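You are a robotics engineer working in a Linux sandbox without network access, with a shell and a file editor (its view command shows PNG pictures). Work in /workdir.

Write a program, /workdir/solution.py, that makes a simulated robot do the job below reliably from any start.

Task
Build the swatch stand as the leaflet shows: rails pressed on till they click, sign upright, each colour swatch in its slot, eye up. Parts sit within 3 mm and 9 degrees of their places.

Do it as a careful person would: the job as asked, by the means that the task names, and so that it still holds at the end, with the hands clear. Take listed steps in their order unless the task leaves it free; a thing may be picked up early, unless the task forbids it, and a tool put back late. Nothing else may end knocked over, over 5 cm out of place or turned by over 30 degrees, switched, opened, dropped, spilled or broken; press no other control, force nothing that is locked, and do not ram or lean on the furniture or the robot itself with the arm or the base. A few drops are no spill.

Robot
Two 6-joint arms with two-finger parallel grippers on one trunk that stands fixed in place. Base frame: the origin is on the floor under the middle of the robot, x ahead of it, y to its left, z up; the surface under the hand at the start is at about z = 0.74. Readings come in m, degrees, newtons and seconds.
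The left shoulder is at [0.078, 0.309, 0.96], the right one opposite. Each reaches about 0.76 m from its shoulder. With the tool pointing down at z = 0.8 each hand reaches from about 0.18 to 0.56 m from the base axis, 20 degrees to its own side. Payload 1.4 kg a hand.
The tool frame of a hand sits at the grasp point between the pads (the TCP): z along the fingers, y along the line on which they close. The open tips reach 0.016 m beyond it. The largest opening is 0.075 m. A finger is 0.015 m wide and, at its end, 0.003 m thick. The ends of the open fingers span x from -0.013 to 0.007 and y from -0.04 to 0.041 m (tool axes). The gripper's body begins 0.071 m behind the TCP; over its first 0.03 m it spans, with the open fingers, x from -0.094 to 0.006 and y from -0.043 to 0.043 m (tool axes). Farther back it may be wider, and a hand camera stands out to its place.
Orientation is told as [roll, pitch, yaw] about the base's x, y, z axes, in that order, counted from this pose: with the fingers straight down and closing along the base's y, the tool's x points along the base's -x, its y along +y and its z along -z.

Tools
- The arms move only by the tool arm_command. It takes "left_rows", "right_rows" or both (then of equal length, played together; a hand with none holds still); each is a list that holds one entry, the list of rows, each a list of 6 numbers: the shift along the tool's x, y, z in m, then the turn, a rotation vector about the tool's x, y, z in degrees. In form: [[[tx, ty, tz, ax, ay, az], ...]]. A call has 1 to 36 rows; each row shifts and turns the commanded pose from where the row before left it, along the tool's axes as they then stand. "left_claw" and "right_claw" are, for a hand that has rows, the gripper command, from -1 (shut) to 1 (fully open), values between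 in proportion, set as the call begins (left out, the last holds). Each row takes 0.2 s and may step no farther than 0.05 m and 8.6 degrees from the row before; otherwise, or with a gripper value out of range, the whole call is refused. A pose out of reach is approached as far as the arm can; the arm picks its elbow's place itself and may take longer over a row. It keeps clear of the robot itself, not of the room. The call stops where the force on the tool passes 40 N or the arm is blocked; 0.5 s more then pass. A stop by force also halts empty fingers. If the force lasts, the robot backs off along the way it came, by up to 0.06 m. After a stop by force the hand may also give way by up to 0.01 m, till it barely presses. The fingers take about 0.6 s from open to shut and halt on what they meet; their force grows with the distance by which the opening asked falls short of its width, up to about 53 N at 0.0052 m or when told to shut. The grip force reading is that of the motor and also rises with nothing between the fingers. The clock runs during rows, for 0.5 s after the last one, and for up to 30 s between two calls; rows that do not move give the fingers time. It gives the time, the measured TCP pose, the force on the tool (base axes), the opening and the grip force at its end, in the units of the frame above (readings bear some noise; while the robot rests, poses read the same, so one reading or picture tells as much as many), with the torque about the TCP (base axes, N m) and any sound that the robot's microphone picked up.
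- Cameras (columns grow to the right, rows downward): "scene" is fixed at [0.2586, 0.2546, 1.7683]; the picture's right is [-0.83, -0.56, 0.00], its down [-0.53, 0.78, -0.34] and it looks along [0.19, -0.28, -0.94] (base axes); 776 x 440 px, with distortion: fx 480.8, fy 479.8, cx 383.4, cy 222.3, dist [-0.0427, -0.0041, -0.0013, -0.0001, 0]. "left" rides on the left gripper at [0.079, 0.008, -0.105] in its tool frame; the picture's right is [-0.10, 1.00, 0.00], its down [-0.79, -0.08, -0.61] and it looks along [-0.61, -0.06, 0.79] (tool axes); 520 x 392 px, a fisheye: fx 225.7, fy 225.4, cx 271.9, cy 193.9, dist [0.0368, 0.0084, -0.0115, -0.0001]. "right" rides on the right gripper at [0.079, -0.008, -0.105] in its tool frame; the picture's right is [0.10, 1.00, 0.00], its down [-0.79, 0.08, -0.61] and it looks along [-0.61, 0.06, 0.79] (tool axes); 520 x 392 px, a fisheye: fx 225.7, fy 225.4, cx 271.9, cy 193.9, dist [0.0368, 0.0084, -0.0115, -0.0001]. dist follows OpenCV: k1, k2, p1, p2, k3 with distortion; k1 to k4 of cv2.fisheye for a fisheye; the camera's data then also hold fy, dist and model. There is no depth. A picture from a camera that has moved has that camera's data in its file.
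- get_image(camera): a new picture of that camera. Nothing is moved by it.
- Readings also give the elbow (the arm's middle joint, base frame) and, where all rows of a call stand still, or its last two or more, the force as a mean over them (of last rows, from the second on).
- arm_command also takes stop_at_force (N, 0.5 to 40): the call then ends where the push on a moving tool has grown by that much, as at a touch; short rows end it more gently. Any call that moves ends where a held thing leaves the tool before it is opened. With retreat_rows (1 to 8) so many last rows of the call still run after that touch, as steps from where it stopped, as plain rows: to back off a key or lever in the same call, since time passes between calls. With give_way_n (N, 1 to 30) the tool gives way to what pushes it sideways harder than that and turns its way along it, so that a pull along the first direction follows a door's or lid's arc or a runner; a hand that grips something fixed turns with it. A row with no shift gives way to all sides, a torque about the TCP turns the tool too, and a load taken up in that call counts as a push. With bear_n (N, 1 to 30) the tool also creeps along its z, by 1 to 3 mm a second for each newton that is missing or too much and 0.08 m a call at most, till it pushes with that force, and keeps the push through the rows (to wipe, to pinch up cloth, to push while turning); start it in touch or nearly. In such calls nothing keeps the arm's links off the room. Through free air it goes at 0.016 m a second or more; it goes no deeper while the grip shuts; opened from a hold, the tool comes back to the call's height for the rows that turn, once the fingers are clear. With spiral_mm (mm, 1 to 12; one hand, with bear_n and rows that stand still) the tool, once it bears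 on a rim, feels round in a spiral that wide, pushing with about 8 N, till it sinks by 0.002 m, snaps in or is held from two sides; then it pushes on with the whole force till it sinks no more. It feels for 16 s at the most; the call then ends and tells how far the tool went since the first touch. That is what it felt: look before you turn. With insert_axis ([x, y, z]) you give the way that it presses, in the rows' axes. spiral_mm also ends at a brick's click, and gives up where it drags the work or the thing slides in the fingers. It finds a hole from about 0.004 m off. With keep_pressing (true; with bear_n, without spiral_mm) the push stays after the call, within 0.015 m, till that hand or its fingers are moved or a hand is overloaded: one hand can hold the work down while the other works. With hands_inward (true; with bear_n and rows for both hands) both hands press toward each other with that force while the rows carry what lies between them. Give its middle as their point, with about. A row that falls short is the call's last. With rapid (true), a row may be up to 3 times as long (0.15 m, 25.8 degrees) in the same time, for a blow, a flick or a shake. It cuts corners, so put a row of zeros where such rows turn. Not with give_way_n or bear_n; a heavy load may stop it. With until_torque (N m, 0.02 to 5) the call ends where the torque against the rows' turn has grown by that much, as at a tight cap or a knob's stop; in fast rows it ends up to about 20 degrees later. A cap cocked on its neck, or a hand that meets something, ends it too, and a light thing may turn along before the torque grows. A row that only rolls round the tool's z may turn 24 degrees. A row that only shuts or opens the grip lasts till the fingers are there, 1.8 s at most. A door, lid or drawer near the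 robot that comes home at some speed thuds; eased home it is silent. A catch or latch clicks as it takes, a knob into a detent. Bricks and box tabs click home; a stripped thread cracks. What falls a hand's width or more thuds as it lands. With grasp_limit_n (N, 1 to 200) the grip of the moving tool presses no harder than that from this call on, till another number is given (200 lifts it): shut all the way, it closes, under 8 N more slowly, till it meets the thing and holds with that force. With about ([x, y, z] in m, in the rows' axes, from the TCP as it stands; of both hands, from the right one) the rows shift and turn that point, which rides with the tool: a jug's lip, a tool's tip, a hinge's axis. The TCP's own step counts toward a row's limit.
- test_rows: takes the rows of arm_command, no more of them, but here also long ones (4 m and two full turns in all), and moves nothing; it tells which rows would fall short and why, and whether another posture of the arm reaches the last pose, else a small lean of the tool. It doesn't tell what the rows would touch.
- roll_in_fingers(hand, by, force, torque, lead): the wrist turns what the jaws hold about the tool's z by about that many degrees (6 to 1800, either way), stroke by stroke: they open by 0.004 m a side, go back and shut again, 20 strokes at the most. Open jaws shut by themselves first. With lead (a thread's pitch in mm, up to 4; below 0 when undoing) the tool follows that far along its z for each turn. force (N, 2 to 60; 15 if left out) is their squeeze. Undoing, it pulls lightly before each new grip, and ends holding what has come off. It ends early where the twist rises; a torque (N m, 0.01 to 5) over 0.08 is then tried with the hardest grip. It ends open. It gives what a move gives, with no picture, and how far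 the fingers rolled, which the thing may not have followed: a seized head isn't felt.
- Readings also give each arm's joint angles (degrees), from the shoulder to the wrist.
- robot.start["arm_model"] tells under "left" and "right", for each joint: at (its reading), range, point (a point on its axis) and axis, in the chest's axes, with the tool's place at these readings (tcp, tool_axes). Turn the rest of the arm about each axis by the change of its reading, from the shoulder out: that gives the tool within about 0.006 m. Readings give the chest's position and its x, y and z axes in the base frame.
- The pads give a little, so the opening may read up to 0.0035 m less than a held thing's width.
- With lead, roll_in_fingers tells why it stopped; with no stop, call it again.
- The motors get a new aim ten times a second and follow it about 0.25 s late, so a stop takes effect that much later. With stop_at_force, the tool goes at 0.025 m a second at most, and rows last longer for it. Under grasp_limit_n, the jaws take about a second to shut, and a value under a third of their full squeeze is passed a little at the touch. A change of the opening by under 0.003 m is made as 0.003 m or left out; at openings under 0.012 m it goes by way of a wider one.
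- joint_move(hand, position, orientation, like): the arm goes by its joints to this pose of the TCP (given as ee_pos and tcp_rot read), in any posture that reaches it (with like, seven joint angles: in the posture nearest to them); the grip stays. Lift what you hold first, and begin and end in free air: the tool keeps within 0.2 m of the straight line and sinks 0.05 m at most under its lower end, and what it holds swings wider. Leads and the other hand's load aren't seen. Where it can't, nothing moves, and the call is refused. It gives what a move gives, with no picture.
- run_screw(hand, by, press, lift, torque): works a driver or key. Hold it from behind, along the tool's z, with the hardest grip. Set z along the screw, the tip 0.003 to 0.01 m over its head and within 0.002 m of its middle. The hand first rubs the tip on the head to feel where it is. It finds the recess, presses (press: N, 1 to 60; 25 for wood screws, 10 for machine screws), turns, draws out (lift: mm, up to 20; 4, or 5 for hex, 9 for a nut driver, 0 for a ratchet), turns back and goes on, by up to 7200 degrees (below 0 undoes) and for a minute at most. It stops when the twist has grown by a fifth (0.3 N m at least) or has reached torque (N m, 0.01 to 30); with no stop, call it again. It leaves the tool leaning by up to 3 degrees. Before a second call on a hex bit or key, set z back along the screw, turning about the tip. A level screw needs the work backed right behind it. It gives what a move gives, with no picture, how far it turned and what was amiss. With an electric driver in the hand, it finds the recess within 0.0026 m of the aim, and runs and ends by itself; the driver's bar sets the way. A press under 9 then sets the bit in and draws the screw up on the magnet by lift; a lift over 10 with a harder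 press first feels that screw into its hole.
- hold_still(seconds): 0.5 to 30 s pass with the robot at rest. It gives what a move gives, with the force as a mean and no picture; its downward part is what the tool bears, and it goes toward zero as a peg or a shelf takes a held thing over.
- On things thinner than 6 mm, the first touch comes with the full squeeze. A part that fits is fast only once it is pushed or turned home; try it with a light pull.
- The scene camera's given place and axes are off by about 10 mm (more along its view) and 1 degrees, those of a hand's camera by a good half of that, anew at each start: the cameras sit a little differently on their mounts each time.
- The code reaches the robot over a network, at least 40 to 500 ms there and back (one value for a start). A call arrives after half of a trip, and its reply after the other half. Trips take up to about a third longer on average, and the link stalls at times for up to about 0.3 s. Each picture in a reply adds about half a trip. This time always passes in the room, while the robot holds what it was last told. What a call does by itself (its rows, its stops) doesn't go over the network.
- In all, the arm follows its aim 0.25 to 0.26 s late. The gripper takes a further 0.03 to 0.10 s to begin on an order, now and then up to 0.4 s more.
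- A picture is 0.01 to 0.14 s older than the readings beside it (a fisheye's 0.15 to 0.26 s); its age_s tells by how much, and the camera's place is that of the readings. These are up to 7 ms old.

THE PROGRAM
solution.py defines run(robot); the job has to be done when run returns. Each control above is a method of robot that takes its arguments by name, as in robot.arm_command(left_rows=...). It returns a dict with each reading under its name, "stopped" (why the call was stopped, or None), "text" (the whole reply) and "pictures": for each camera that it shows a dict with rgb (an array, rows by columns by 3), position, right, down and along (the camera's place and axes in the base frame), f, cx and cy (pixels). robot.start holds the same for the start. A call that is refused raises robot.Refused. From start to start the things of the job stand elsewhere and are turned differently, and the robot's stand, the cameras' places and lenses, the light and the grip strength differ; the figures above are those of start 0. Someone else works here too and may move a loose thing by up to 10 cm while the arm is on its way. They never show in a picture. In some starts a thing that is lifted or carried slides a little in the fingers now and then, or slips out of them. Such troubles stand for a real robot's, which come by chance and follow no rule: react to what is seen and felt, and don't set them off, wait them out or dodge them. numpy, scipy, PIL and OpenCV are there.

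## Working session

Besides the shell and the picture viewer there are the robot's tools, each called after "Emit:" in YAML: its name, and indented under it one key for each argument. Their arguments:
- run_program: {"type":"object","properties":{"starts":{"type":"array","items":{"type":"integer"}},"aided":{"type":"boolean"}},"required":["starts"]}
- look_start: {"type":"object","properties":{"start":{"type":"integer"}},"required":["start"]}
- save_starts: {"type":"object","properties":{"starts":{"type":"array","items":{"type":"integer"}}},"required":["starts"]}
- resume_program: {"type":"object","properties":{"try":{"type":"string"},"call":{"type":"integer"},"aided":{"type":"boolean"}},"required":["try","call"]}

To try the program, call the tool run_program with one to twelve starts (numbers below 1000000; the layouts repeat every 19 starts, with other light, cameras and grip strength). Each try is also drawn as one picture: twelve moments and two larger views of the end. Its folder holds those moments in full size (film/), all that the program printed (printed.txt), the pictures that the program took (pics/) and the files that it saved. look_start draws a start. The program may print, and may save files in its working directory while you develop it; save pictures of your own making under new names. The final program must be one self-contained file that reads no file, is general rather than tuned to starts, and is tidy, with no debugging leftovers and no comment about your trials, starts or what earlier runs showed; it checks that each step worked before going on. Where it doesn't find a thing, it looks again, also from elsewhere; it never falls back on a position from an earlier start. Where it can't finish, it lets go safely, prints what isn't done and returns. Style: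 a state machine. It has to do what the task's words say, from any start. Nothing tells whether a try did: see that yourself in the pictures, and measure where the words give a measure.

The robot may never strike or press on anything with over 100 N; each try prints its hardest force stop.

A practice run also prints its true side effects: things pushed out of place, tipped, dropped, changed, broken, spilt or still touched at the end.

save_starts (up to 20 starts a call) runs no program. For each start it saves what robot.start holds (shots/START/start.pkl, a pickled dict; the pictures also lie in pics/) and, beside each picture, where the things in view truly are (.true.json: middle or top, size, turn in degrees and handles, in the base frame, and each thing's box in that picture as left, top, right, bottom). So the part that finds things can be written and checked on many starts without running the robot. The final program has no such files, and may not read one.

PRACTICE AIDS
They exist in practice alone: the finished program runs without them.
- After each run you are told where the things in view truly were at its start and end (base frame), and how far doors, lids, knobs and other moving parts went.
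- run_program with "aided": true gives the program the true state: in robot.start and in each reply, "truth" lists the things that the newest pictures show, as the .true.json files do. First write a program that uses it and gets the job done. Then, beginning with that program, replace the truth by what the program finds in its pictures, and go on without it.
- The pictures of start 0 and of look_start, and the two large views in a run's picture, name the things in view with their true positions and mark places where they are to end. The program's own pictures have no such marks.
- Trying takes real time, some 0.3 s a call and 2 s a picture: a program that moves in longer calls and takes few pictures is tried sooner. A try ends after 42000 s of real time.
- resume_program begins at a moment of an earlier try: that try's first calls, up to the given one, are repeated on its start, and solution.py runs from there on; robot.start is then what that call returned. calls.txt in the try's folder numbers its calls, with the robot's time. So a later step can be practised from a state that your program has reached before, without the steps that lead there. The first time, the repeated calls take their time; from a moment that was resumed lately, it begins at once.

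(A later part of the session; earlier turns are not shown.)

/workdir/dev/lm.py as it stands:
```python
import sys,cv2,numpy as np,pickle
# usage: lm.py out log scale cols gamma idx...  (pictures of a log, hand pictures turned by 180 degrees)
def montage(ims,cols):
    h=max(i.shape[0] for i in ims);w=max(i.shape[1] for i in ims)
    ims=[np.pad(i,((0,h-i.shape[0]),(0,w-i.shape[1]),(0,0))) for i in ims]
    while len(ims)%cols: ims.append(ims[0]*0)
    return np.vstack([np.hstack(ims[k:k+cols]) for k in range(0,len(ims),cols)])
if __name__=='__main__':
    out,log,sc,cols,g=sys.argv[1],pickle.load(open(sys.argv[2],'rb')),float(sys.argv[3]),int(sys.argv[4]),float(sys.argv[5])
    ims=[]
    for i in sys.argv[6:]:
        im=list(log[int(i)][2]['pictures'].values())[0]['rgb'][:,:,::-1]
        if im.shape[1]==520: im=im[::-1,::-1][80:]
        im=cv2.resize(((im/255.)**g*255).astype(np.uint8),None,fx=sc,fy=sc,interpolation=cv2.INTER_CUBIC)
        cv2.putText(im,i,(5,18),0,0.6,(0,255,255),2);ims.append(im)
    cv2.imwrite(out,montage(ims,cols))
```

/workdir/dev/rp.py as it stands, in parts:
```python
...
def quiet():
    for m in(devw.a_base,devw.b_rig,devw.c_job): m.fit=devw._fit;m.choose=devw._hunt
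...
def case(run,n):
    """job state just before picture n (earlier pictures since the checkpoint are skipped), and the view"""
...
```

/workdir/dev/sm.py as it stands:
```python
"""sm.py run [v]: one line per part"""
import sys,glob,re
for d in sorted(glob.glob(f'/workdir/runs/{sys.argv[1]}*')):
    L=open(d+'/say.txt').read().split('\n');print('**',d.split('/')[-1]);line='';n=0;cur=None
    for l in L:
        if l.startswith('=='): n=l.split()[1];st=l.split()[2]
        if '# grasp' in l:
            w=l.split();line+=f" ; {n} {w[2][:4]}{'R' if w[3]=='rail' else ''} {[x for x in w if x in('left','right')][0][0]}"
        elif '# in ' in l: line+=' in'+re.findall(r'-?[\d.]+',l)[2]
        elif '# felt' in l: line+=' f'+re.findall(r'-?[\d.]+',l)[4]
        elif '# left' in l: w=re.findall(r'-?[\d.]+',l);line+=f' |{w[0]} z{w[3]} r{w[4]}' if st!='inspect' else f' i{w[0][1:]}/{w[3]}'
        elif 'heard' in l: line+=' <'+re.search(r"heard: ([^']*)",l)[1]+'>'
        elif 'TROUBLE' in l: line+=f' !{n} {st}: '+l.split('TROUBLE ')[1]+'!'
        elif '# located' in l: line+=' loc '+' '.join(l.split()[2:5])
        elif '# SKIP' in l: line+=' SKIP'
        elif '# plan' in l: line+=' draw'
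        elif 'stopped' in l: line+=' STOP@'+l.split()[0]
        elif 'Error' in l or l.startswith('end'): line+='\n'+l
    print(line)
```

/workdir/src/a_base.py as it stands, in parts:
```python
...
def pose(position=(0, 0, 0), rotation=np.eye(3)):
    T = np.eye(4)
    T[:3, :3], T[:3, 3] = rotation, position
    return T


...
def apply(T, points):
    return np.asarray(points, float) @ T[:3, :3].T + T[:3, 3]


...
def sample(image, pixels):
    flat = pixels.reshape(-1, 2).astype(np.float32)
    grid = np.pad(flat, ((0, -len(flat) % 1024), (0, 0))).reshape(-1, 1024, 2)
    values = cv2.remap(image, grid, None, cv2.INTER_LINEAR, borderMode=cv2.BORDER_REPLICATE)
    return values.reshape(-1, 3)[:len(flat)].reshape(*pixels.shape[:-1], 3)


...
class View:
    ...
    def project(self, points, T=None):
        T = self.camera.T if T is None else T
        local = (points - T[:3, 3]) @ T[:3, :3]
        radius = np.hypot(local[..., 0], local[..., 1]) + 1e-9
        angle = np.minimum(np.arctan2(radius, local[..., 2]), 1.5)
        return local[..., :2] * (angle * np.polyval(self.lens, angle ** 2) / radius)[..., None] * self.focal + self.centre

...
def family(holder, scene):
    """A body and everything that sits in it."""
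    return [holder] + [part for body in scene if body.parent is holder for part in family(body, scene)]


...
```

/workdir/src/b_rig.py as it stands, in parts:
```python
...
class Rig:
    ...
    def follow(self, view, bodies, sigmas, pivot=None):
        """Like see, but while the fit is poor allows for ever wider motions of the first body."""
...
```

Emit:
run_program:
  starts: [0,4,6,9]

```text
start 0: the program ran to its end; ended at 301 s after 142 calls; force stops 0; side effects: none; picture: runs/020_start0/film.png
truly, at the start (base frame, m): swatch stand plinth middle [0.468, 0.013, 0.753], turned -165.0 degrees; colour swatch middle [0.435, -0.375, 0.769], turned -90.0 degrees; colour swatch middle [0.504, 0.371, 0.769], turned -93.0 degrees; colour swatch middle [0.496, 0.232, 0.769], turned -93.0 degrees; colour swatch middle [0.495, -0.235, 0.769], turned -90.0 degrees; colour swatch middle [0.435, -0.235, 0.769], turned -90.0 degrees; colour swatch middle [0.5, 0.302, 0.769], turned -93.0 degrees; colour swatch middle [0.44, 0.305, 0.769], turned -93.0 degrees; colour swatch middle [0.444, 0.375, 0.769], turned -93.0 degrees; colour swatch middle [0.495, -0.305, 0.769], turned -90.0 degrees; colour swatch middle [0.437, 0.235, 0.769], turned -93.0 degrees; colour swatch middle [0.435, -0.305, 0.769], turned -90.0 degrees; colour swatch middle [0.495, -0.375, 0.769], turned -90.0 degrees; header sign middle [0.62, -0.305, 0.808], turned -90.0 degrees; low rail middle [0.56, 0.298, 0.752], turned -93.0 degrees; middle rail middle [0.555, -0.305, 0.76], turned -90.0 degrees
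truly, at the end (base frame, m): swatch stand plinth middle [0.355, -0.008, 0.753], turned 179.0 degrees; colour swatch middle [0.435, -0.375, 0.769], turned -90.0 degrees; colour swatch middle [0.504, 0.371, 0.769], turned -93.0 degrees; colour swatch middle [0.496, 0.232, 0.769], turned -93.0 degrees; colour swatch middle [0.495, -0.235, 0.769], turned -90.0 degrees; colour swatch middle [0.435, -0.235, 0.769], turned -90.0 degrees; colour swatch middle [0.5, 0.302, 0.769], turned -93.0 degrees; colour swatch middle [0.44, 0.305, 0.769], turned -93.0 degrees; colour swatch middle [0.444, 0.375, 0.769], turned -93.0 degrees; colour swatch middle [0.495, -0.305, 0.769], turned -90.0 degrees; colour swatch middle [0.437, 0.235, 0.769], turned -93.0 degrees; colour swatch middle [0.436, -0.305, 0.769], turned -90.0 degrees; colour swatch middle [0.495, -0.375, 0.769], turned -90.0 degrees; header sign middle [0.355, -0.086, 0.817], turned 179.0 degrees; low rail middle [0.56, 0.298, 0.752], turned -93.0 degrees; middle rail middle [0.581, -0.305, 0.755], turned -90.0 degrees
Not done: sign

start 4: the program ran to its end; ended at 364 s after 158 calls; force stops 0; side effects: none; picture: runs/020_start4/film.png
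truly, at the start (base frame, m): swatch stand plinth middle [0.569, 0.092, 0.753], turned 69.0 degrees; colour swatch middle [0.485, -0.275, 0.769], turned -90.0 degrees; colour swatch middle [0.562, 0.453, 0.769], turned -90.0 degrees; colour swatch middle [0.563, 0.313, 0.769], turned -90.0 degrees; colour swatch middle [0.545, -0.135, 0.769], turned -90.0 degrees; colour swatch middle [0.485, -0.135, 0.769], turned -90.0 degrees; colour swatch middle [0.563, 0.383, 0.769], turned -90.0 degrees; colour swatch middle [0.503, 0.382, 0.769], turned -90.0 degrees; colour swatch middle [0.502, 0.452, 0.769], turned -90.0 degrees; colour swatch middle [0.545, -0.205, 0.769], turned -90.0 degrees; colour swatch middle [0.503, 0.312, 0.769], turned -90.0 degrees; colour swatch middle [0.485, -0.205, 0.769], turned -90.0 degrees; colour swatch middle [0.545, -0.275, 0.769], turned -90.0 degrees; header sign middle [0.67, -0.205, 0.808], turned -90.0 degrees; low rail middle [0.623, 0.383, 0.752], turned -90.0 degrees; middle rail middle [0.615, -0.215, 0.755], turned 77.0 degrees
truly, at the end (base frame, m): swatch stand plinth middle [0.327, 0.026, 0.753], turned 177.0 degrees; colour swatch middle [0.484, -0.276, 0.769], turned -91.0 degrees; colour swatch middle [0.562, 0.453, 0.769], turned -90.0 degrees; colour swatch middle [0.563, 0.313, 0.769], turned -90.0 degrees; colour swatch middle [0.546, -0.137, 0.769], turned -91.0 degrees; colour swatch middle [0.488, -0.136, 0.769], turned -91.0 degrees; colour swatch middle [0.563, 0.383, 0.769], turned -90.0 degrees; colour swatch middle [0.503, 0.382, 0.769], turned -90.0 degrees; colour swatch middle [0.502, 0.452, 0.769], turned -90.0 degrees; colour swatch middle [0.546, -0.207, 0.769], turned -91.0 degrees; colour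 swatch middle [0.503, 0.312, 0.769], turned -90.0 degrees; colour swatch middle [0.486, -0.206, 0.769], turned -91.0 degrees; colour swatch middle [0.545, -0.277, 0.769], turned -91.0 degrees; header sign middle [0.324, -0.052, 0.817], turned 177.0 degrees; low rail middle [0.623, 0.383, 0.752], turned -90.0 degrees; middle rail middle [0.612, -0.218, 0.755], turned 76.0 degrees
Not done: sign

start 6: the program ran to its end; ended at 230 s after 114 calls; force stops 0; side effects: none; picture: runs/020_start6/film.png
truly, at the start (base frame, m): swatch stand plinth middle [0.466, 0.036, 0.753], turned -174.0 degrees; colour swatch middle [0.438, -0.326, 0.769], turned -93.0 degrees; colour swatch middle [0.495, 0.425, 0.769], turned -90.0 degrees; colour swatch middle [0.495, 0.285, 0.769], turned -90.0 degrees; colour swatch middle [0.507, -0.19, 0.769], turned -93.0 degrees; colour swatch middle [0.447, -0.186, 0.769], turned -93.0 degrees; colour swatch middle [0.495, 0.355, 0.769], turned -90.0 degrees; colour swatch middle [0.435, 0.355, 0.769], turned -90.0 degrees; colour swatch middle [0.435, 0.425, 0.769], turned -90.0 degrees; colour swatch middle [0.502, -0.26, 0.769], turned -93.0 degrees; colour swatch middle [0.435, 0.285, 0.769], turned -90.0 degrees; colour swatch middle [0.442, -0.256, 0.769], turned -93.0 degrees; colour swatch middle [0.498, -0.33, 0.769], turned -93.0 degrees; header sign middle [0.627, -0.267, 0.808], turned -93.0 degrees; low rail middle [0.555, 0.355, 0.752], turned -90.0 degrees; middle rail middle [0.562, -0.263, 0.76], turned -93.0 degrees
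truly, at the end (base frame, m): swatch stand plinth middle [0.35, 0.001, 0.753], turned -179.0 degrees; colour swatch middle [0.439, -0.326, 0.769], turned -93.0 degrees; colour swatch middle [0.495, 0.425, 0.769], turned -90.0 degrees; colour swatch middle [0.495, 0.285, 0.769], turned -90.0 degrees; colour swatch middle [0.507, -0.19, 0.769], turned -93.0 degrees; colour swatch middle [0.448, -0.186, 0.769], turned -93.0 degrees; colour swatch middle [0.495, 0.355, 0.769], turned -90.0 degrees; colour swatch middle [0.435, 0.355, 0.769], turned -90.0 degrees; colour swatch middle [0.435, 0.425, 0.769], turned -90.0 degrees; colour swatch middle [0.503, -0.26, 0.769], turned -93.0 degrees; colour swatch middle [0.435, 0.285, 0.769], turned -90.0 degrees; colour swatch middle [0.444, -0.256, 0.769], turned -93.0 degrees; colour swatch middle [0.499, -0.33, 0.769], turned -93.0 degrees; header sign middle [0.35, -0.077, 0.817], turned -179.0 degrees; low rail middle [0.555, 0.355, 0.752], turned -90.0 degrees; middle rail middle [0.588, -0.265, 0.755], turned -94.0 degrees
Not done: sign

start 9: the program ran to its end; ended at 288 s after 110 calls; force stops 0; side effects: none; picture: runs/020_start9/film.png
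truly, at the start (base frame, m): swatch stand plinth middle [0.545, -0.062, 0.753], turned -175.0 degrees; colour swatch middle [0.485, -0.425, 0.769], turned -90.0 degrees; colour swatch middle [0.548, 0.303, 0.769], turned -86.0 degrees; colour swatch middle [0.557, 0.164, 0.769], turned -86.0 degrees; colour swatch middle [0.545, -0.285, 0.769], turned -90.0 degrees; colour swatch middle [0.485, -0.285, 0.769], turned -90.0 degrees; colour swatch middle [0.552, 0.234, 0.769], turned -86.0 degrees; colour swatch middle [0.493, 0.23, 0.769], turned -86.0 degrees; colour swatch middle [0.488, 0.3, 0.769], turned -86.0 degrees; colour swatch middle [0.545, -0.355, 0.769], turned -90.0 degrees; colour swatch middle [0.497, 0.16, 0.769], turned -86.0 degrees; colour swatch middle [0.485, -0.355, 0.769], turned -90.0 degrees; colour swatch middle [0.545, -0.425, 0.769], turned -90.0 degrees; header sign middle [0.67, -0.355, 0.808], turned -90.0 degrees; low rail middle [0.605, 0.23, 0.752], turned 99.0 degrees; middle rail middle [0.605, -0.355, 0.76], turned -90.0 degrees
truly, at the end (base frame, m): swatch stand plinth middle [0.363, -0.018, 0.753], turned 177.0 degrees; colour swatch middle [0.475, -0.419, 0.769], turned -93.0 degrees; colour swatch middle [0.548, 0.303, 0.769], turned -86.0 degrees; colour swatch middle [0.557, 0.164, 0.769], turned -86.0 degrees; colour swatch middle [0.542, -0.283, 0.769], turned -92.0 degrees; colour swatch middle [0.482, -0.28, 0.769], turned -93.0 degrees; colour swatch middle [0.552, 0.234, 0.769], turned -86.0 degrees; colour swatch middle [0.493, 0.23, 0.769], turned -86.0 degrees; colour swatch middle [0.488, 0.3, 0.769], turned -86.0 degrees; colour swatch middle [0.539, -0.352, 0.769], turned -93.0 degrees; colour swatch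 middle [0.497, 0.16, 0.769], turned -86.0 degrees; colour swatch middle [0.479, -0.35, 0.769], turned -93.0 degrees; colour swatch middle [0.535, -0.422, 0.769], turned -93.0 degrees; header sign middle [0.358, -0.096, 0.817], turned 177.0 degrees; low rail middle [0.605, 0.23, 0.752], turned 99.0 degrees; middle rail middle [0.627, -0.359, 0.755], turned -98.0 degrees
Not done: sign
```

```bash
cd /workdir; python3 dev/sm.py 020; for s in 0 9; do echo; awk '/== .* pick/{p=1} p' runs/020_start$s/say.txt | head -50 | cut -c1-190; done
```

```text
** 020_start0
 draw ; 42 sign r in-1.6 |0.61 z8.6 r0.4 !67 check: the sign is not in its place! loc sign 0.68 [357.6 ; 78 sign r in0.9 |0.68 z0.4 r3.8 i.52/7.8 !104 inspect: the sign has left its place! loc sign 0.69 [358.4 ; 114 sign r in-0. |0.62 z8.2 r0.2 !138 check: the sign is not in its place!
end 142 t 301.3 cpu 39.26 plinth [359.4  -8.1 740. ] 178.98
** 020_start4
 draw ; 44 sign r !44 pick: the sign is not between the fingers! loc sign 0.74 [ ; 74 sign r in0. |0.56 z0.4 r0.3 i.7/9.3 !120 inspect: the sign has left its place! loc sign 0.74 [319.8 ; 130 sign r in0.3 |0.58 z-5.5 r-0.3 !154 check: the sign is not in its place!
end 158 t 363.7 cpu 38.02 plinth [323.1  29.7 740.8] 177.47
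** 020_start6
 draw ; 45 sign r in10.9 f3. |0.67 z-4.4 r0.3 !73 check: the sign is not in its place! loc sign 0.78 [353.9 ; 84 sign r in-0.3 |0.68 z-4.4 r-0. !110 check: the sign is not in its place!
end 114 t 230.3 cpu 37.5 plinth [357.   -5.7 739.9] 179.24
** 020_start9
 draw ; 42 sign r in0.8 |0.6 z-4.6 r-2. !66 check: the sign is not in its place! loc sign 0.64 [ ; 77 sign r in9.4 f9.5 f9.5 f9.6 f9.8 f2.4 |0.73 z-4.6 r0.4 !106 check: the sign is not in its place!
end 110 t 288.3 cpu 36.31 plinth [358.3 -25.3 740.5] 176.1

== 42 pick t 107.7 cpu 28.41
  # grasp sign 8.92 right 28 [  0.   16.  180.   20.  -15.    7.8]
   43 r to [ 604.4 -310.5  926.5] err [-0.5 -0.4 -3.5] [-0.   0.5 -0.2] F [15. -2.  3.] op 27.7
   see 44 tray+ 0.93 OK 479 d [-0.7 -0.9  0. ] [0.1 0.  0.2]
   see 44 sign 0.84 OK 160 d [ 0.  -0.2 -0. ] [ 0.  -0.3 -0.2]
   45 r to [ 612.1 -310.8  892.6] err [-4.6 -0.6 -4.3] [0.1 0.9 0.2] F [3. 1. 0.] op 27.7
   see 46 tray+ 0.93 OK 424 d [-0.6 -1.1 -0.3] [-0.   0.   0.1]
   see 46 sign 0.8 OK 158 d [-0.  -0.4 -0.4] [ 0.1 -0.  -0.1]
   47 r to [ 611.7 -311.2  892.5] err [-1.4 -0.8 -2.3] [-0.   0.3 -0.2] F [ 1.  0. -0.] op 27.7
   48 r to [ 618.3 -311.2  868.4] err [-0.2 -1.5  3.5] [-0.  -0.2 -0.2] F [-3.  0. -0.] op 27.7
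   see 49 tray+ 0.9 OK 412 d [-0.1 -0.4 -0.2] [0.  0.  0.1]
   see 49 sign 0.67 OK 159 d [-0.2 -0.4 -0.3] [ 0.2  0.  -0.2]
   50 r to [ 618.1 -311.4  868.4] err [0.6 0.4 1.3] [ 0.1 -0.2 -0. ] F [-2. -1.  0.] op 27.7
   51 r to [ 618.1 -311.4  868.4] err [ 1.  -0.2  1. ] [-0.1 -0.3  0.3] F [-0.  0.  0.] op 27.7
   52 r play  [ 614.1 -312.4  869.4] F [-0.5, 0.2, 1.1] op 5.9  
   53 r to [ 614.1 -312.4  887.4] err [-6.4 -0.9 -5.8] [ 0.1  1.9 -0.5] F [-5.  2. -0.] op 4.6
   54 r to [ 602.1 -312.1  934.4] err [-2.1 -1.1 -5.6] [ 0.   0.9 -0.3] F [ 2. -0. -2.] op 3.1
== 54 next_part t 127.3 cpu 29.3
== 54 carry t 127.3 cpu 29.3
   55 r to [352.9 -86.2 948.7] err [2.2 3.1 4.3] [ 0.3 -0.1  0.2] F [-0.  0. -1.] op 3.1
   56 l to [383.3  73.3 869.6] err [ 2.  -1.1  0.4] [-0.1  0.1  0.1] F [-2.  0.  0.] op 0.0
   see 57 plinth 0.82 OK 568 d [ 0.8 -1.8  0.3] [-0.2  0.   0.1]
   see 57 sign 0.69 OK 116 d [-0.6 -4.1 -1.9] [-0.9 -0.8  1.7]
   see 57 sign 0.69 OK 118 d [-0.5 -4.4 -2.1] [-1.3 -0.8  1.9]
   see 57 sign 0.68 OK 115 d [-0.5 -4.9 -2.3] [-2.  -0.9  2. ]
   see 57 sign 0.68 OK 115 d [-0.5 -5.  -2.3] [-2.2 -0.9  2. ]
   see 58 plinth 0.92 OK 258 d [-0.3 -3.8 -1.9] [-0.7 -0.1  0.5]
   see 58 sign 0.94 OK 98 d [0.1 0.4 0.1] [-0.5  0.6 -0.9]
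   59 r to [351.6 -85.2 909.4] err [1.8 1.5 1. ] [-0.2 -0.2 -0.1] F [-1.  0.  1.] op 3.1
   see 60 plinth 0.82 OK 569 d [-0.   0.1  0. ] [-0.   0.1 -0.1]
   see 60 sign 0.63 OK 125 d [-1.  -0.1  0.3] [-0.1  0.2  0.1]
   see 60 sign 0.64 OK 126 d [-1.  -0.   0.4] [-0.2  0.2  0. ]
   see 60 sign 0.64 OK 127 d [-1.  -0.3  0.2] [-0.5  0.2  0.1]
   see 60 sign 0.64 OK 128 d [-1.  -0.5  0.1] [-0.7  0.2  0.1]
   see 61 plinth 0.74 OK 298 d [ 0.  -0.3  0.2] [-0.  -0.   0.1]
   see 61 sign 0.96 OK 141 d [-0.   0.2 -0.1] [ 0.1 -0.  -0.1]
== 61 insert t 141.9 cpu 30.54
   62 r to [352.1 -85.3 897.9] err [-0.6  0.2 -0.4] [-0.2  0.1 -0.2] F [0. 0. 0.] op 3.1
   see 63 plinth 0.8 OK 314 d [0.  0.3 0.6] [0.1 0.  0.1]
   see 63 sign 0.96 OK 141 d [-0.  -0.1 -0.1] [-0.  0. -0.]
  # off [ 1.   0.6 15.1  0.4 -0.2 -0.2]
   64 r to [352.2 -85.5 882.1] err [ 0.4 -0.5 -1.6] [0.1 0.  0.1] F [0. 2. 1.] op 3.1
  # in [-0.4  0.2 -1.6 -0.1 -0.   0.1]
== 64 feel t 147.5 cpu 30.7
== 64 release t 147.5 cpu 30.7
   65 r to [352.6 -86.  882.1] err [ 0.6 -0.2  1. ] [ 0.1 -0.1 -0.1] F [-1. -1. -3.] op 3.1
  # let go [-1.2  0.2  1.1 -0.2  0.1  0. ]
   66 r play  [353.3 -86.3 883.1] F [-0.8, -0.2, -1.4] op 18.0  
   67 r to [353.3 -86.3 928.1] err [4.8 1.8 3.5] [ 0.7 -0.9 -0.1] F [-0. -0. -0.] op 18.0
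== 67 check t 152.1 cpu 30.71

== 42 pick t 122.5 cpu 29.81
  # grasp sign 13.65 right 28 [  0.   16.  180.   20.  -24.    5.3]
   43 r to [ 628.1 -367.8  922.9] err [ 0.8 -2.2 -0.9] [-0.3 -0.  -0.1] F [-3.  0. -1.] op 27.8
   see 44 tray+ 0.93 OK 597 d [-0.3 -2.1 -0.9] [-0.2  0.1 -0.1]
   see 44 sign 0.81 OK 174 d [ 0.1 -0.7 -0.3] [-0.   0.1  0.1]
   45 r to [ 643.1 -368.2  890.8] err [ 0.8  0.1 -1.2] [ 0.  -0.2 -0.1] F [-4.  1. -1.] op 27.8
   see 46 tray+ 0.89 OK 510 d [ 0.3 -0.6 -0.3] [ 0. -0. -0.]
   see 46 sign 0.73 OK 190 d [-0.   0.1 -0.1] [-0.2  0.  -0.1]
   47 r to [ 653.4 -368.1  867.9] err [-2.1  0.5 -0.7] [0.  0.3 0.1] F [-4.  0. -0.] op 27.8
   see 48 tray+ 0.89 OK 438 d [ 0.3 -0.4 -0. ] [ 0. -0. -0.]
   see 48 sign 0.66 OK 173 d [ 0.1 -0.1  0.1] [-0.1 -0.  -0.1]
   49 r to [ 653.6 -367.9  867.9] err [0.8 0.2 0.4] [-0.  -0.2  0.1] F [-5. -0.  0.] op 27.8
   50 r play  [ 651.3 -368.1  869.2] F [1.6, -0.6, 2.5] op 9.0  
   51 r to [ 651.3 -368.1  887.2] err [-7.9 -0.3 -1.6] [ 0.1  1.9 -0.8] F [-11.   2.  -1.] op 6.9
   52 r to [ 639.4 -366.7  934.2] err [-13.7  -0.4 -11.3] [-0.3  3.9 -0.1] F [-12.   1.  -3.] op 3.7
== 52 next_part t 142.5 cpu 30.78
== 52 carry t 142.5 cpu 30.78
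   54 r to [ 345.8 -100.4  948.8] err [4.3 5.3 2.4] [ 1.2 -0.9 -0.1] F [ 2.  1. -0.] op 3.0
   55 l to [379.2  63.  867.9] err [ 0.6 -2.7  0.6] [-0.   0.3 -0.1] F [-2.  1.  0.] op 0.0
   see 56 plinth 0.85 OK 545 d [ 1.4 -1.8  1.3] [-0.3  0.1 -0.1]
   see 56 sign 0.69 OK 156 d [-0.8 -4.8 -1.8] [-0.9 -1.3  1. ]
   see 56 sign 0.72 OK 156 d [-0.7 -5.7 -2.3] [-1.6 -1.4  1.4]
   see 56 sign 0.73 OK 155 d [-0.7 -6.2 -2.5] [-2.4 -1.4  1.4]
   see 56 sign 0.72 OK 156 d [-0.7 -6.5 -2.6] [-2.9 -1.4  1.4]
   see 57 plinth 0.94 OK 315 d [ 0.6 -3.9 -1. ] [-0.6 -0.1  0. ]
   see 57 sign 0.93 OK 148 d [0.2 0.3 0.4] [-0.4  0.5 -0.4]
   58 r to [347.  -99.9 908.2] err [2.8 2.9 0.5] [ 0.8 -0.4 -0.1] F [-2. -0. -1.] op 3.0
   see 59 plinth 0.82 OK 548 d [0.  0.1 0. ] [-0.   0.1 -0. ]
   see 59 sign 0.77 OK 177 d [-0.8 -1.3 -0.3] [-0.3 -0.   0.3]
   see 60 plinth 0.83 OK 340 d [-0.5 -0.7 -0. ] [-0.1  0.1  0.1]
   see 60 sign 0.93 OK 91 d [-0.1  0.2  0.4] [0.1 0.1 0. ]
== 60 insert t 159.8 cpu 31.76
   61 r to [ 347.2 -100.1  896.4] err [0.6 0.8 0.4] [0.2 0.  0. ] F [1. 0. 1.] op 3.0
   see 62 plinth 0.74 OK 310 d [-0.4  0.5  0.9] [0.2 0.1 0.1]
   see 62 sign 0.96 OK 149 d [-0.2 -0.1  0.1] [-0.  0.  0.]
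  # off [-0.6 -0.8 15.7 -0.   0.  -0.1]
   63 r to [ 347.3 -100.4  880.3] err [0.4 0.5 0.8] [ 0.1 -0.1 -0.1] F [0. 0. 1.] op 3.0
  # in [-0.6 -0.7  0.8 -0.1  0.1 -0.1]
== 63 feel t 166.6 cpu 31.93
== 63 release t 166.6 cpu 31.94
   64 r to [347.7 -99.9 880.3] err [-0.4 -0.2 -0.4] [-0.2  0.1  0. ] F [ 0. -1.  0.] op 3.0
  # let go [-0.  -0.1 -0.4  0.1  0.  -0.1]
   65 r play  [348.5 -99.  879.6] F [1.0, 0.6, 0.7] op 18.2  
   66 r to [348.5 -99.  924.6] err [4.2 3.8 4.3] [ 0.5 -0.9  0.1] F [ 1.  0. -1.] op 18.2
== 66 check t 172.0 cpu 31.95
   67 l to [373.   55.1 823.8] err [0.8 0.2 0.4] [-0.1 -0.3  0.2] F [ 3. -4.  0.] op 0.0
   see 68 plinth 0.7 OK 480 d [1.6 0.4 1.1] [-0.3  0.   0. ]
   see 68 plinth 0.7 OK 481 d [1.6 0.4 1.1] [-0.3  0.   0. ]
   see 68 plinth 0.7 OK 483 d [1.6 0.5 1.1] [-0.3  0.   0. ]
   see 68 sign 0.6 OK 134 d [ 0.3 -0.1 -4.7] [ 2.  -0.2 -0.8]
```

View /workdir/runs/020_start9/film.png

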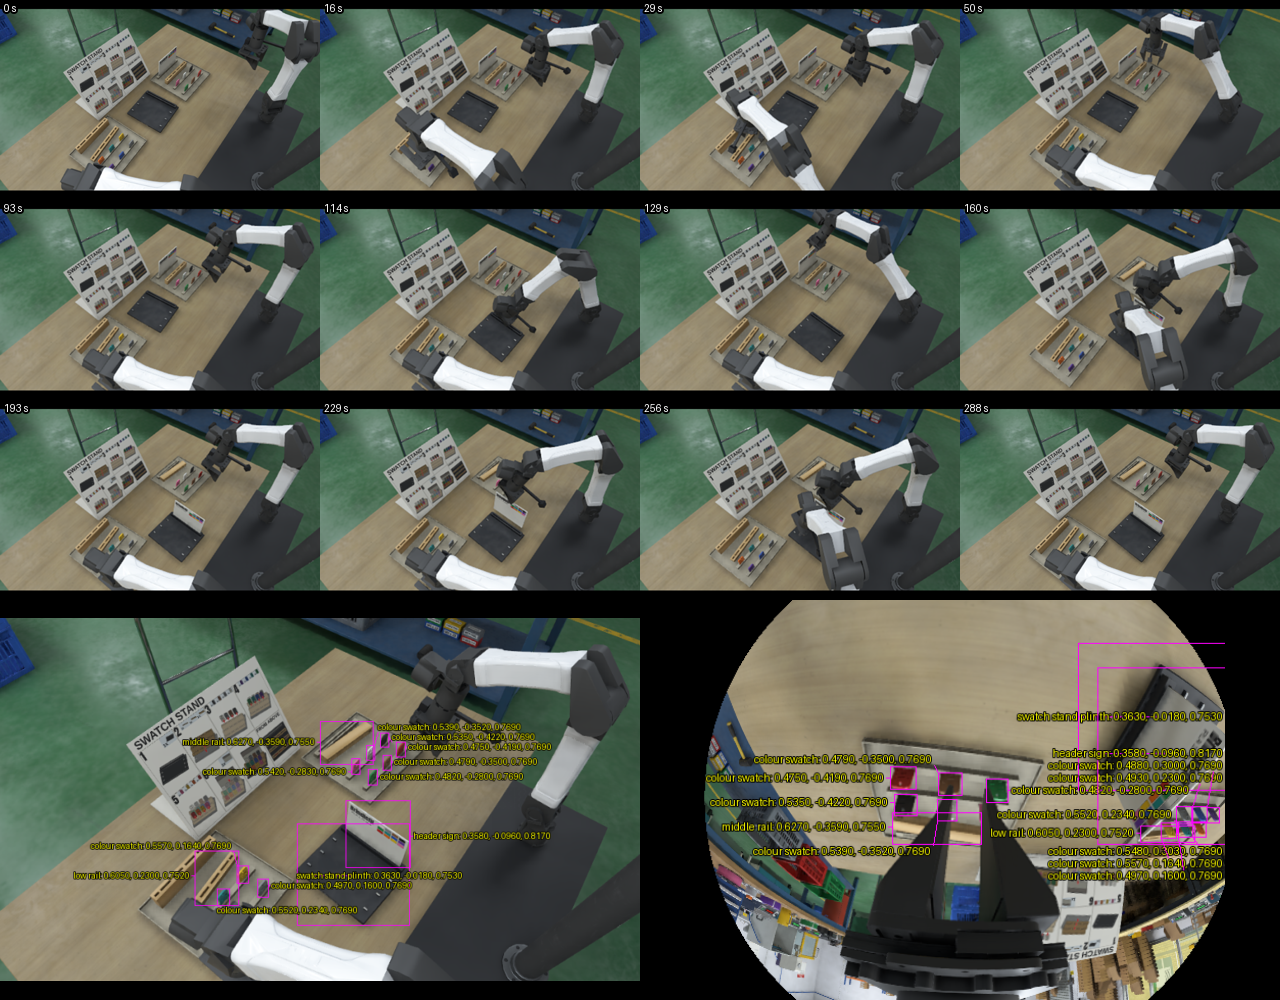

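```bash
cd /workdir; grep -n "see.*sign" runs/020_start0/say.txt | sed -n 14,30p; python3 dev/pv.py 020_start0 2 2 0,0,520,392 57 60 69 -69
```

```text
114:   see 63 sign 0.96 OK 141 d [-0.  -0.1 -0.1] [-0.  0. -0.]
129:   see 69 sign 0.61 OK 86 d [ 0.6 -0.1  8.7] [-0.4 -0.1 -0.5]
158:   see 81 sign 0.95 OK 150 d [-0.6 -1.1 -0. ] [-0.   0.  -0.5]
161:   see 83 sign 0.9 OK 164 d [-0.4 -0.1  0. ] [-0.   0.  -0.2]
164:   see 85 sign 0.76 OK 171 d [-0.  -0.2 -0. ] [-0.  -0.  -0.2]
173:   see 91 sign 0.61 OK 123 d [ 1.9 -2.  -2.9] [-0.3 -0.4  0.3]
174:   see 91 sign 0.67 OK 123 d [ 2.3 -5.4 -4.8] [-1.6 -1.2  2. ]
175:   see 91 sign 0.69 OK 122 d [ 2.3 -5.9 -4.9] [-2.3 -1.2  2. ]
176:   see 91 sign 0.69 OK 122 d [ 2.3 -6.  -5. ] [-2.7 -1.2  1.9]
178:   see 92 sign 0.96 OK 143 d [-0.4  3.7  1.3] [ 1.6  0.4 -1.3]
181:   see 94 sign 0.64 OK 129 d [-0.1 -0.7  0.6] [-0.2  0.1  0.1]
182:   see 94 sign 0.64 OK 129 d [-0.1 -0.8  0.5] [-0.3  0.1  0.1]
183:   see 94 sign 0.64 OK 129 d [-0.1 -1.1  0.3] [-0.5  0.1  0.2]
184:   see 94 sign 0.64 OK 129 d [-0.1 -1.2  0.2] [-0.6  0.1  0.2]
186:   see 95 sign 0.96 OK 143 d [-0.1 -0.  -0.2] [ 0.  -0.1 -0. ]
190:   see 97 sign 0.96 OK 143 d [-0.   0.  -0.1] [ 0.  0. -0.]
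206:   see 104 sign 0.68 OK 56 d [ 0.9 -0.1  0.4] [-3.8 -0.1 -0.7]
```

View /workdir/v/a.png

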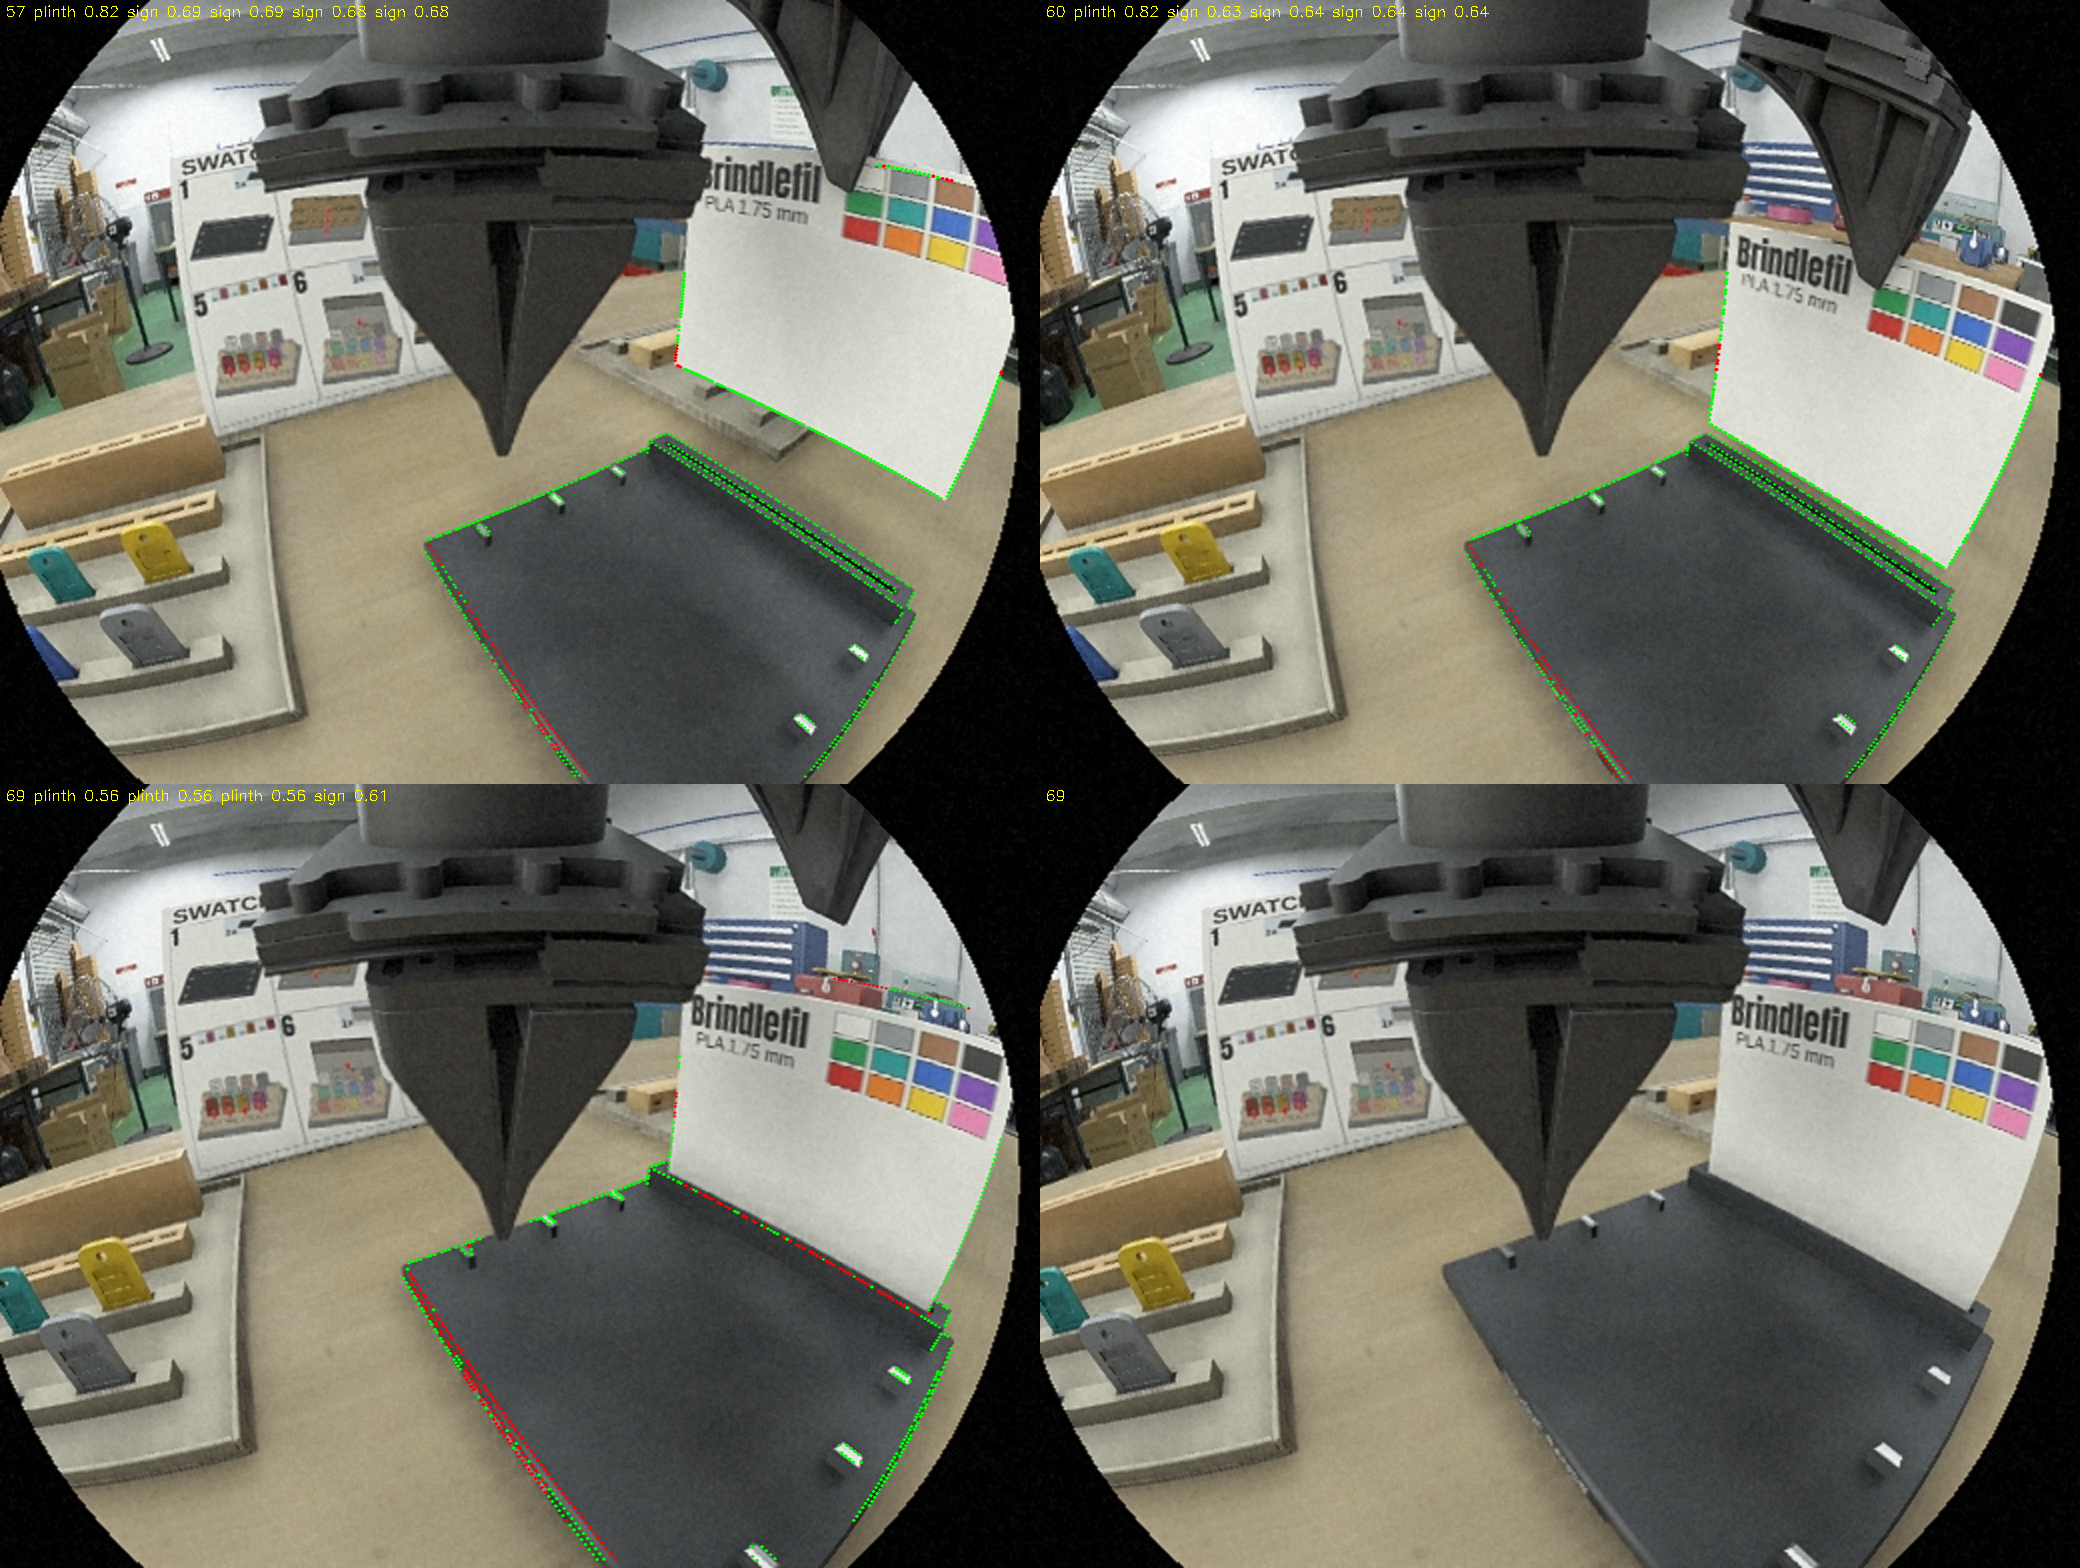

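```bash
cd /workdir/dev; cat > s1.py <<'E'
from rp import *
quiet();ims=[]
for run,n in(('020_start0',44),('020_start9',44),('020_start0',69),('020_start9',68),('020_start4',None)):
    if n is None: continue
    s,arm,v=case(run,n)
    if n>60:
        s.sign.put(s.plinth,pose((0,RIDGE_Y,13)),np.zeros(6));s.follow(v,[s.plinth],[PUSHED])
    else: s.see(v,*family(s.sign.parent,s.scene))
    X,Z=np.meshgrid(np.arange(-95,95,.2),np.arange(138,-5,-.2));P=apply(s.sign.T,np.stack([X,0*X-2,Z],-1).reshape(-1,3))
    im=sample(v.rgb*v.gain,v.project(P)).reshape(*X.shape,3).clip(0,255).astype(np.uint8)[:,:,::-1].copy()
    for x in range(-90,91,10):
        for z in range(0,131,10): cv2.circle(im,(int((x+95)*5),int((138-z)*5)),1+(x%50==0 and z%50==0)*2,(0,0,255),-1)
    ims.append(im)
cv2.imwrite('/workdir/v/a.png',montage(ims,2))
E
python3 s1.py; cd ..; grep -n "# grasp\|# in \|TROUBLE" runs/fake_start13/say.txt | sed -n 10,30p
```

```text
313:  # in [-0.2 -0.2 -0.2 -0.   0.  -0.1]
327:  # grasp brown swatch 0.0 right 20 [  0.  14. 180.  20.   0.   8.]
360:  # in [ 0.5  0.  -0.1  0.  -0.1  0.2]
374:  # grasp black swatch 0.0 right 20 [  0.  14. 180.  20.   0.   8.]
407:  # in [ 0.6 -0.1 -0.1  0.1  0.   0.3]
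421:  # grasp green swatch 3.95 right 20 [  0.  14. 180. -10.   0.   8.]
474:  # in [ 6.2  4.4 -8.9 -2.3  2.6 -0.1]
487:  # TROUBLE the green swatch is not in its place
509:  # grasp green swatch 1.88 left 20 [  0.  14. 180.   5.   0.   8.]
543:  # in [-0.  -0.2 -0.3  0.  -0.  -0.1]
557:  # grasp teal swatch 0.0 left 20 [  0.  14. 180.  20.   0.   8.]
592:  # in [ 1.2  0.9 -0.4 -0.  -0.1 -0.1]
606:  # grasp blue swatch 0.0 left 20 [  0.  14. 180.  20.   0.   8.]
639:  # in [ 0.  -0.1 -0.3  0.  -0.   0.2]
653:  # grasp purple swatch 0.0 left 20 [  0.  14. 180.  20.   0.   8.]
686:  # in [-0.1  0.  -0.1  0.   0.   0.2]
700:  # grasp red swatch 3.75 right 20 [  0.  14.   0. -10.   0.   8.]
745:  # in [37.  35.6 -8.7 -0.3  0.4  0.2]
760:  # TROUBLE the red swatch is not in its place
860:  # TROUBLE the red swatch is not to be seen
958:  # TROUBLE the red swatch is not to be seen
```

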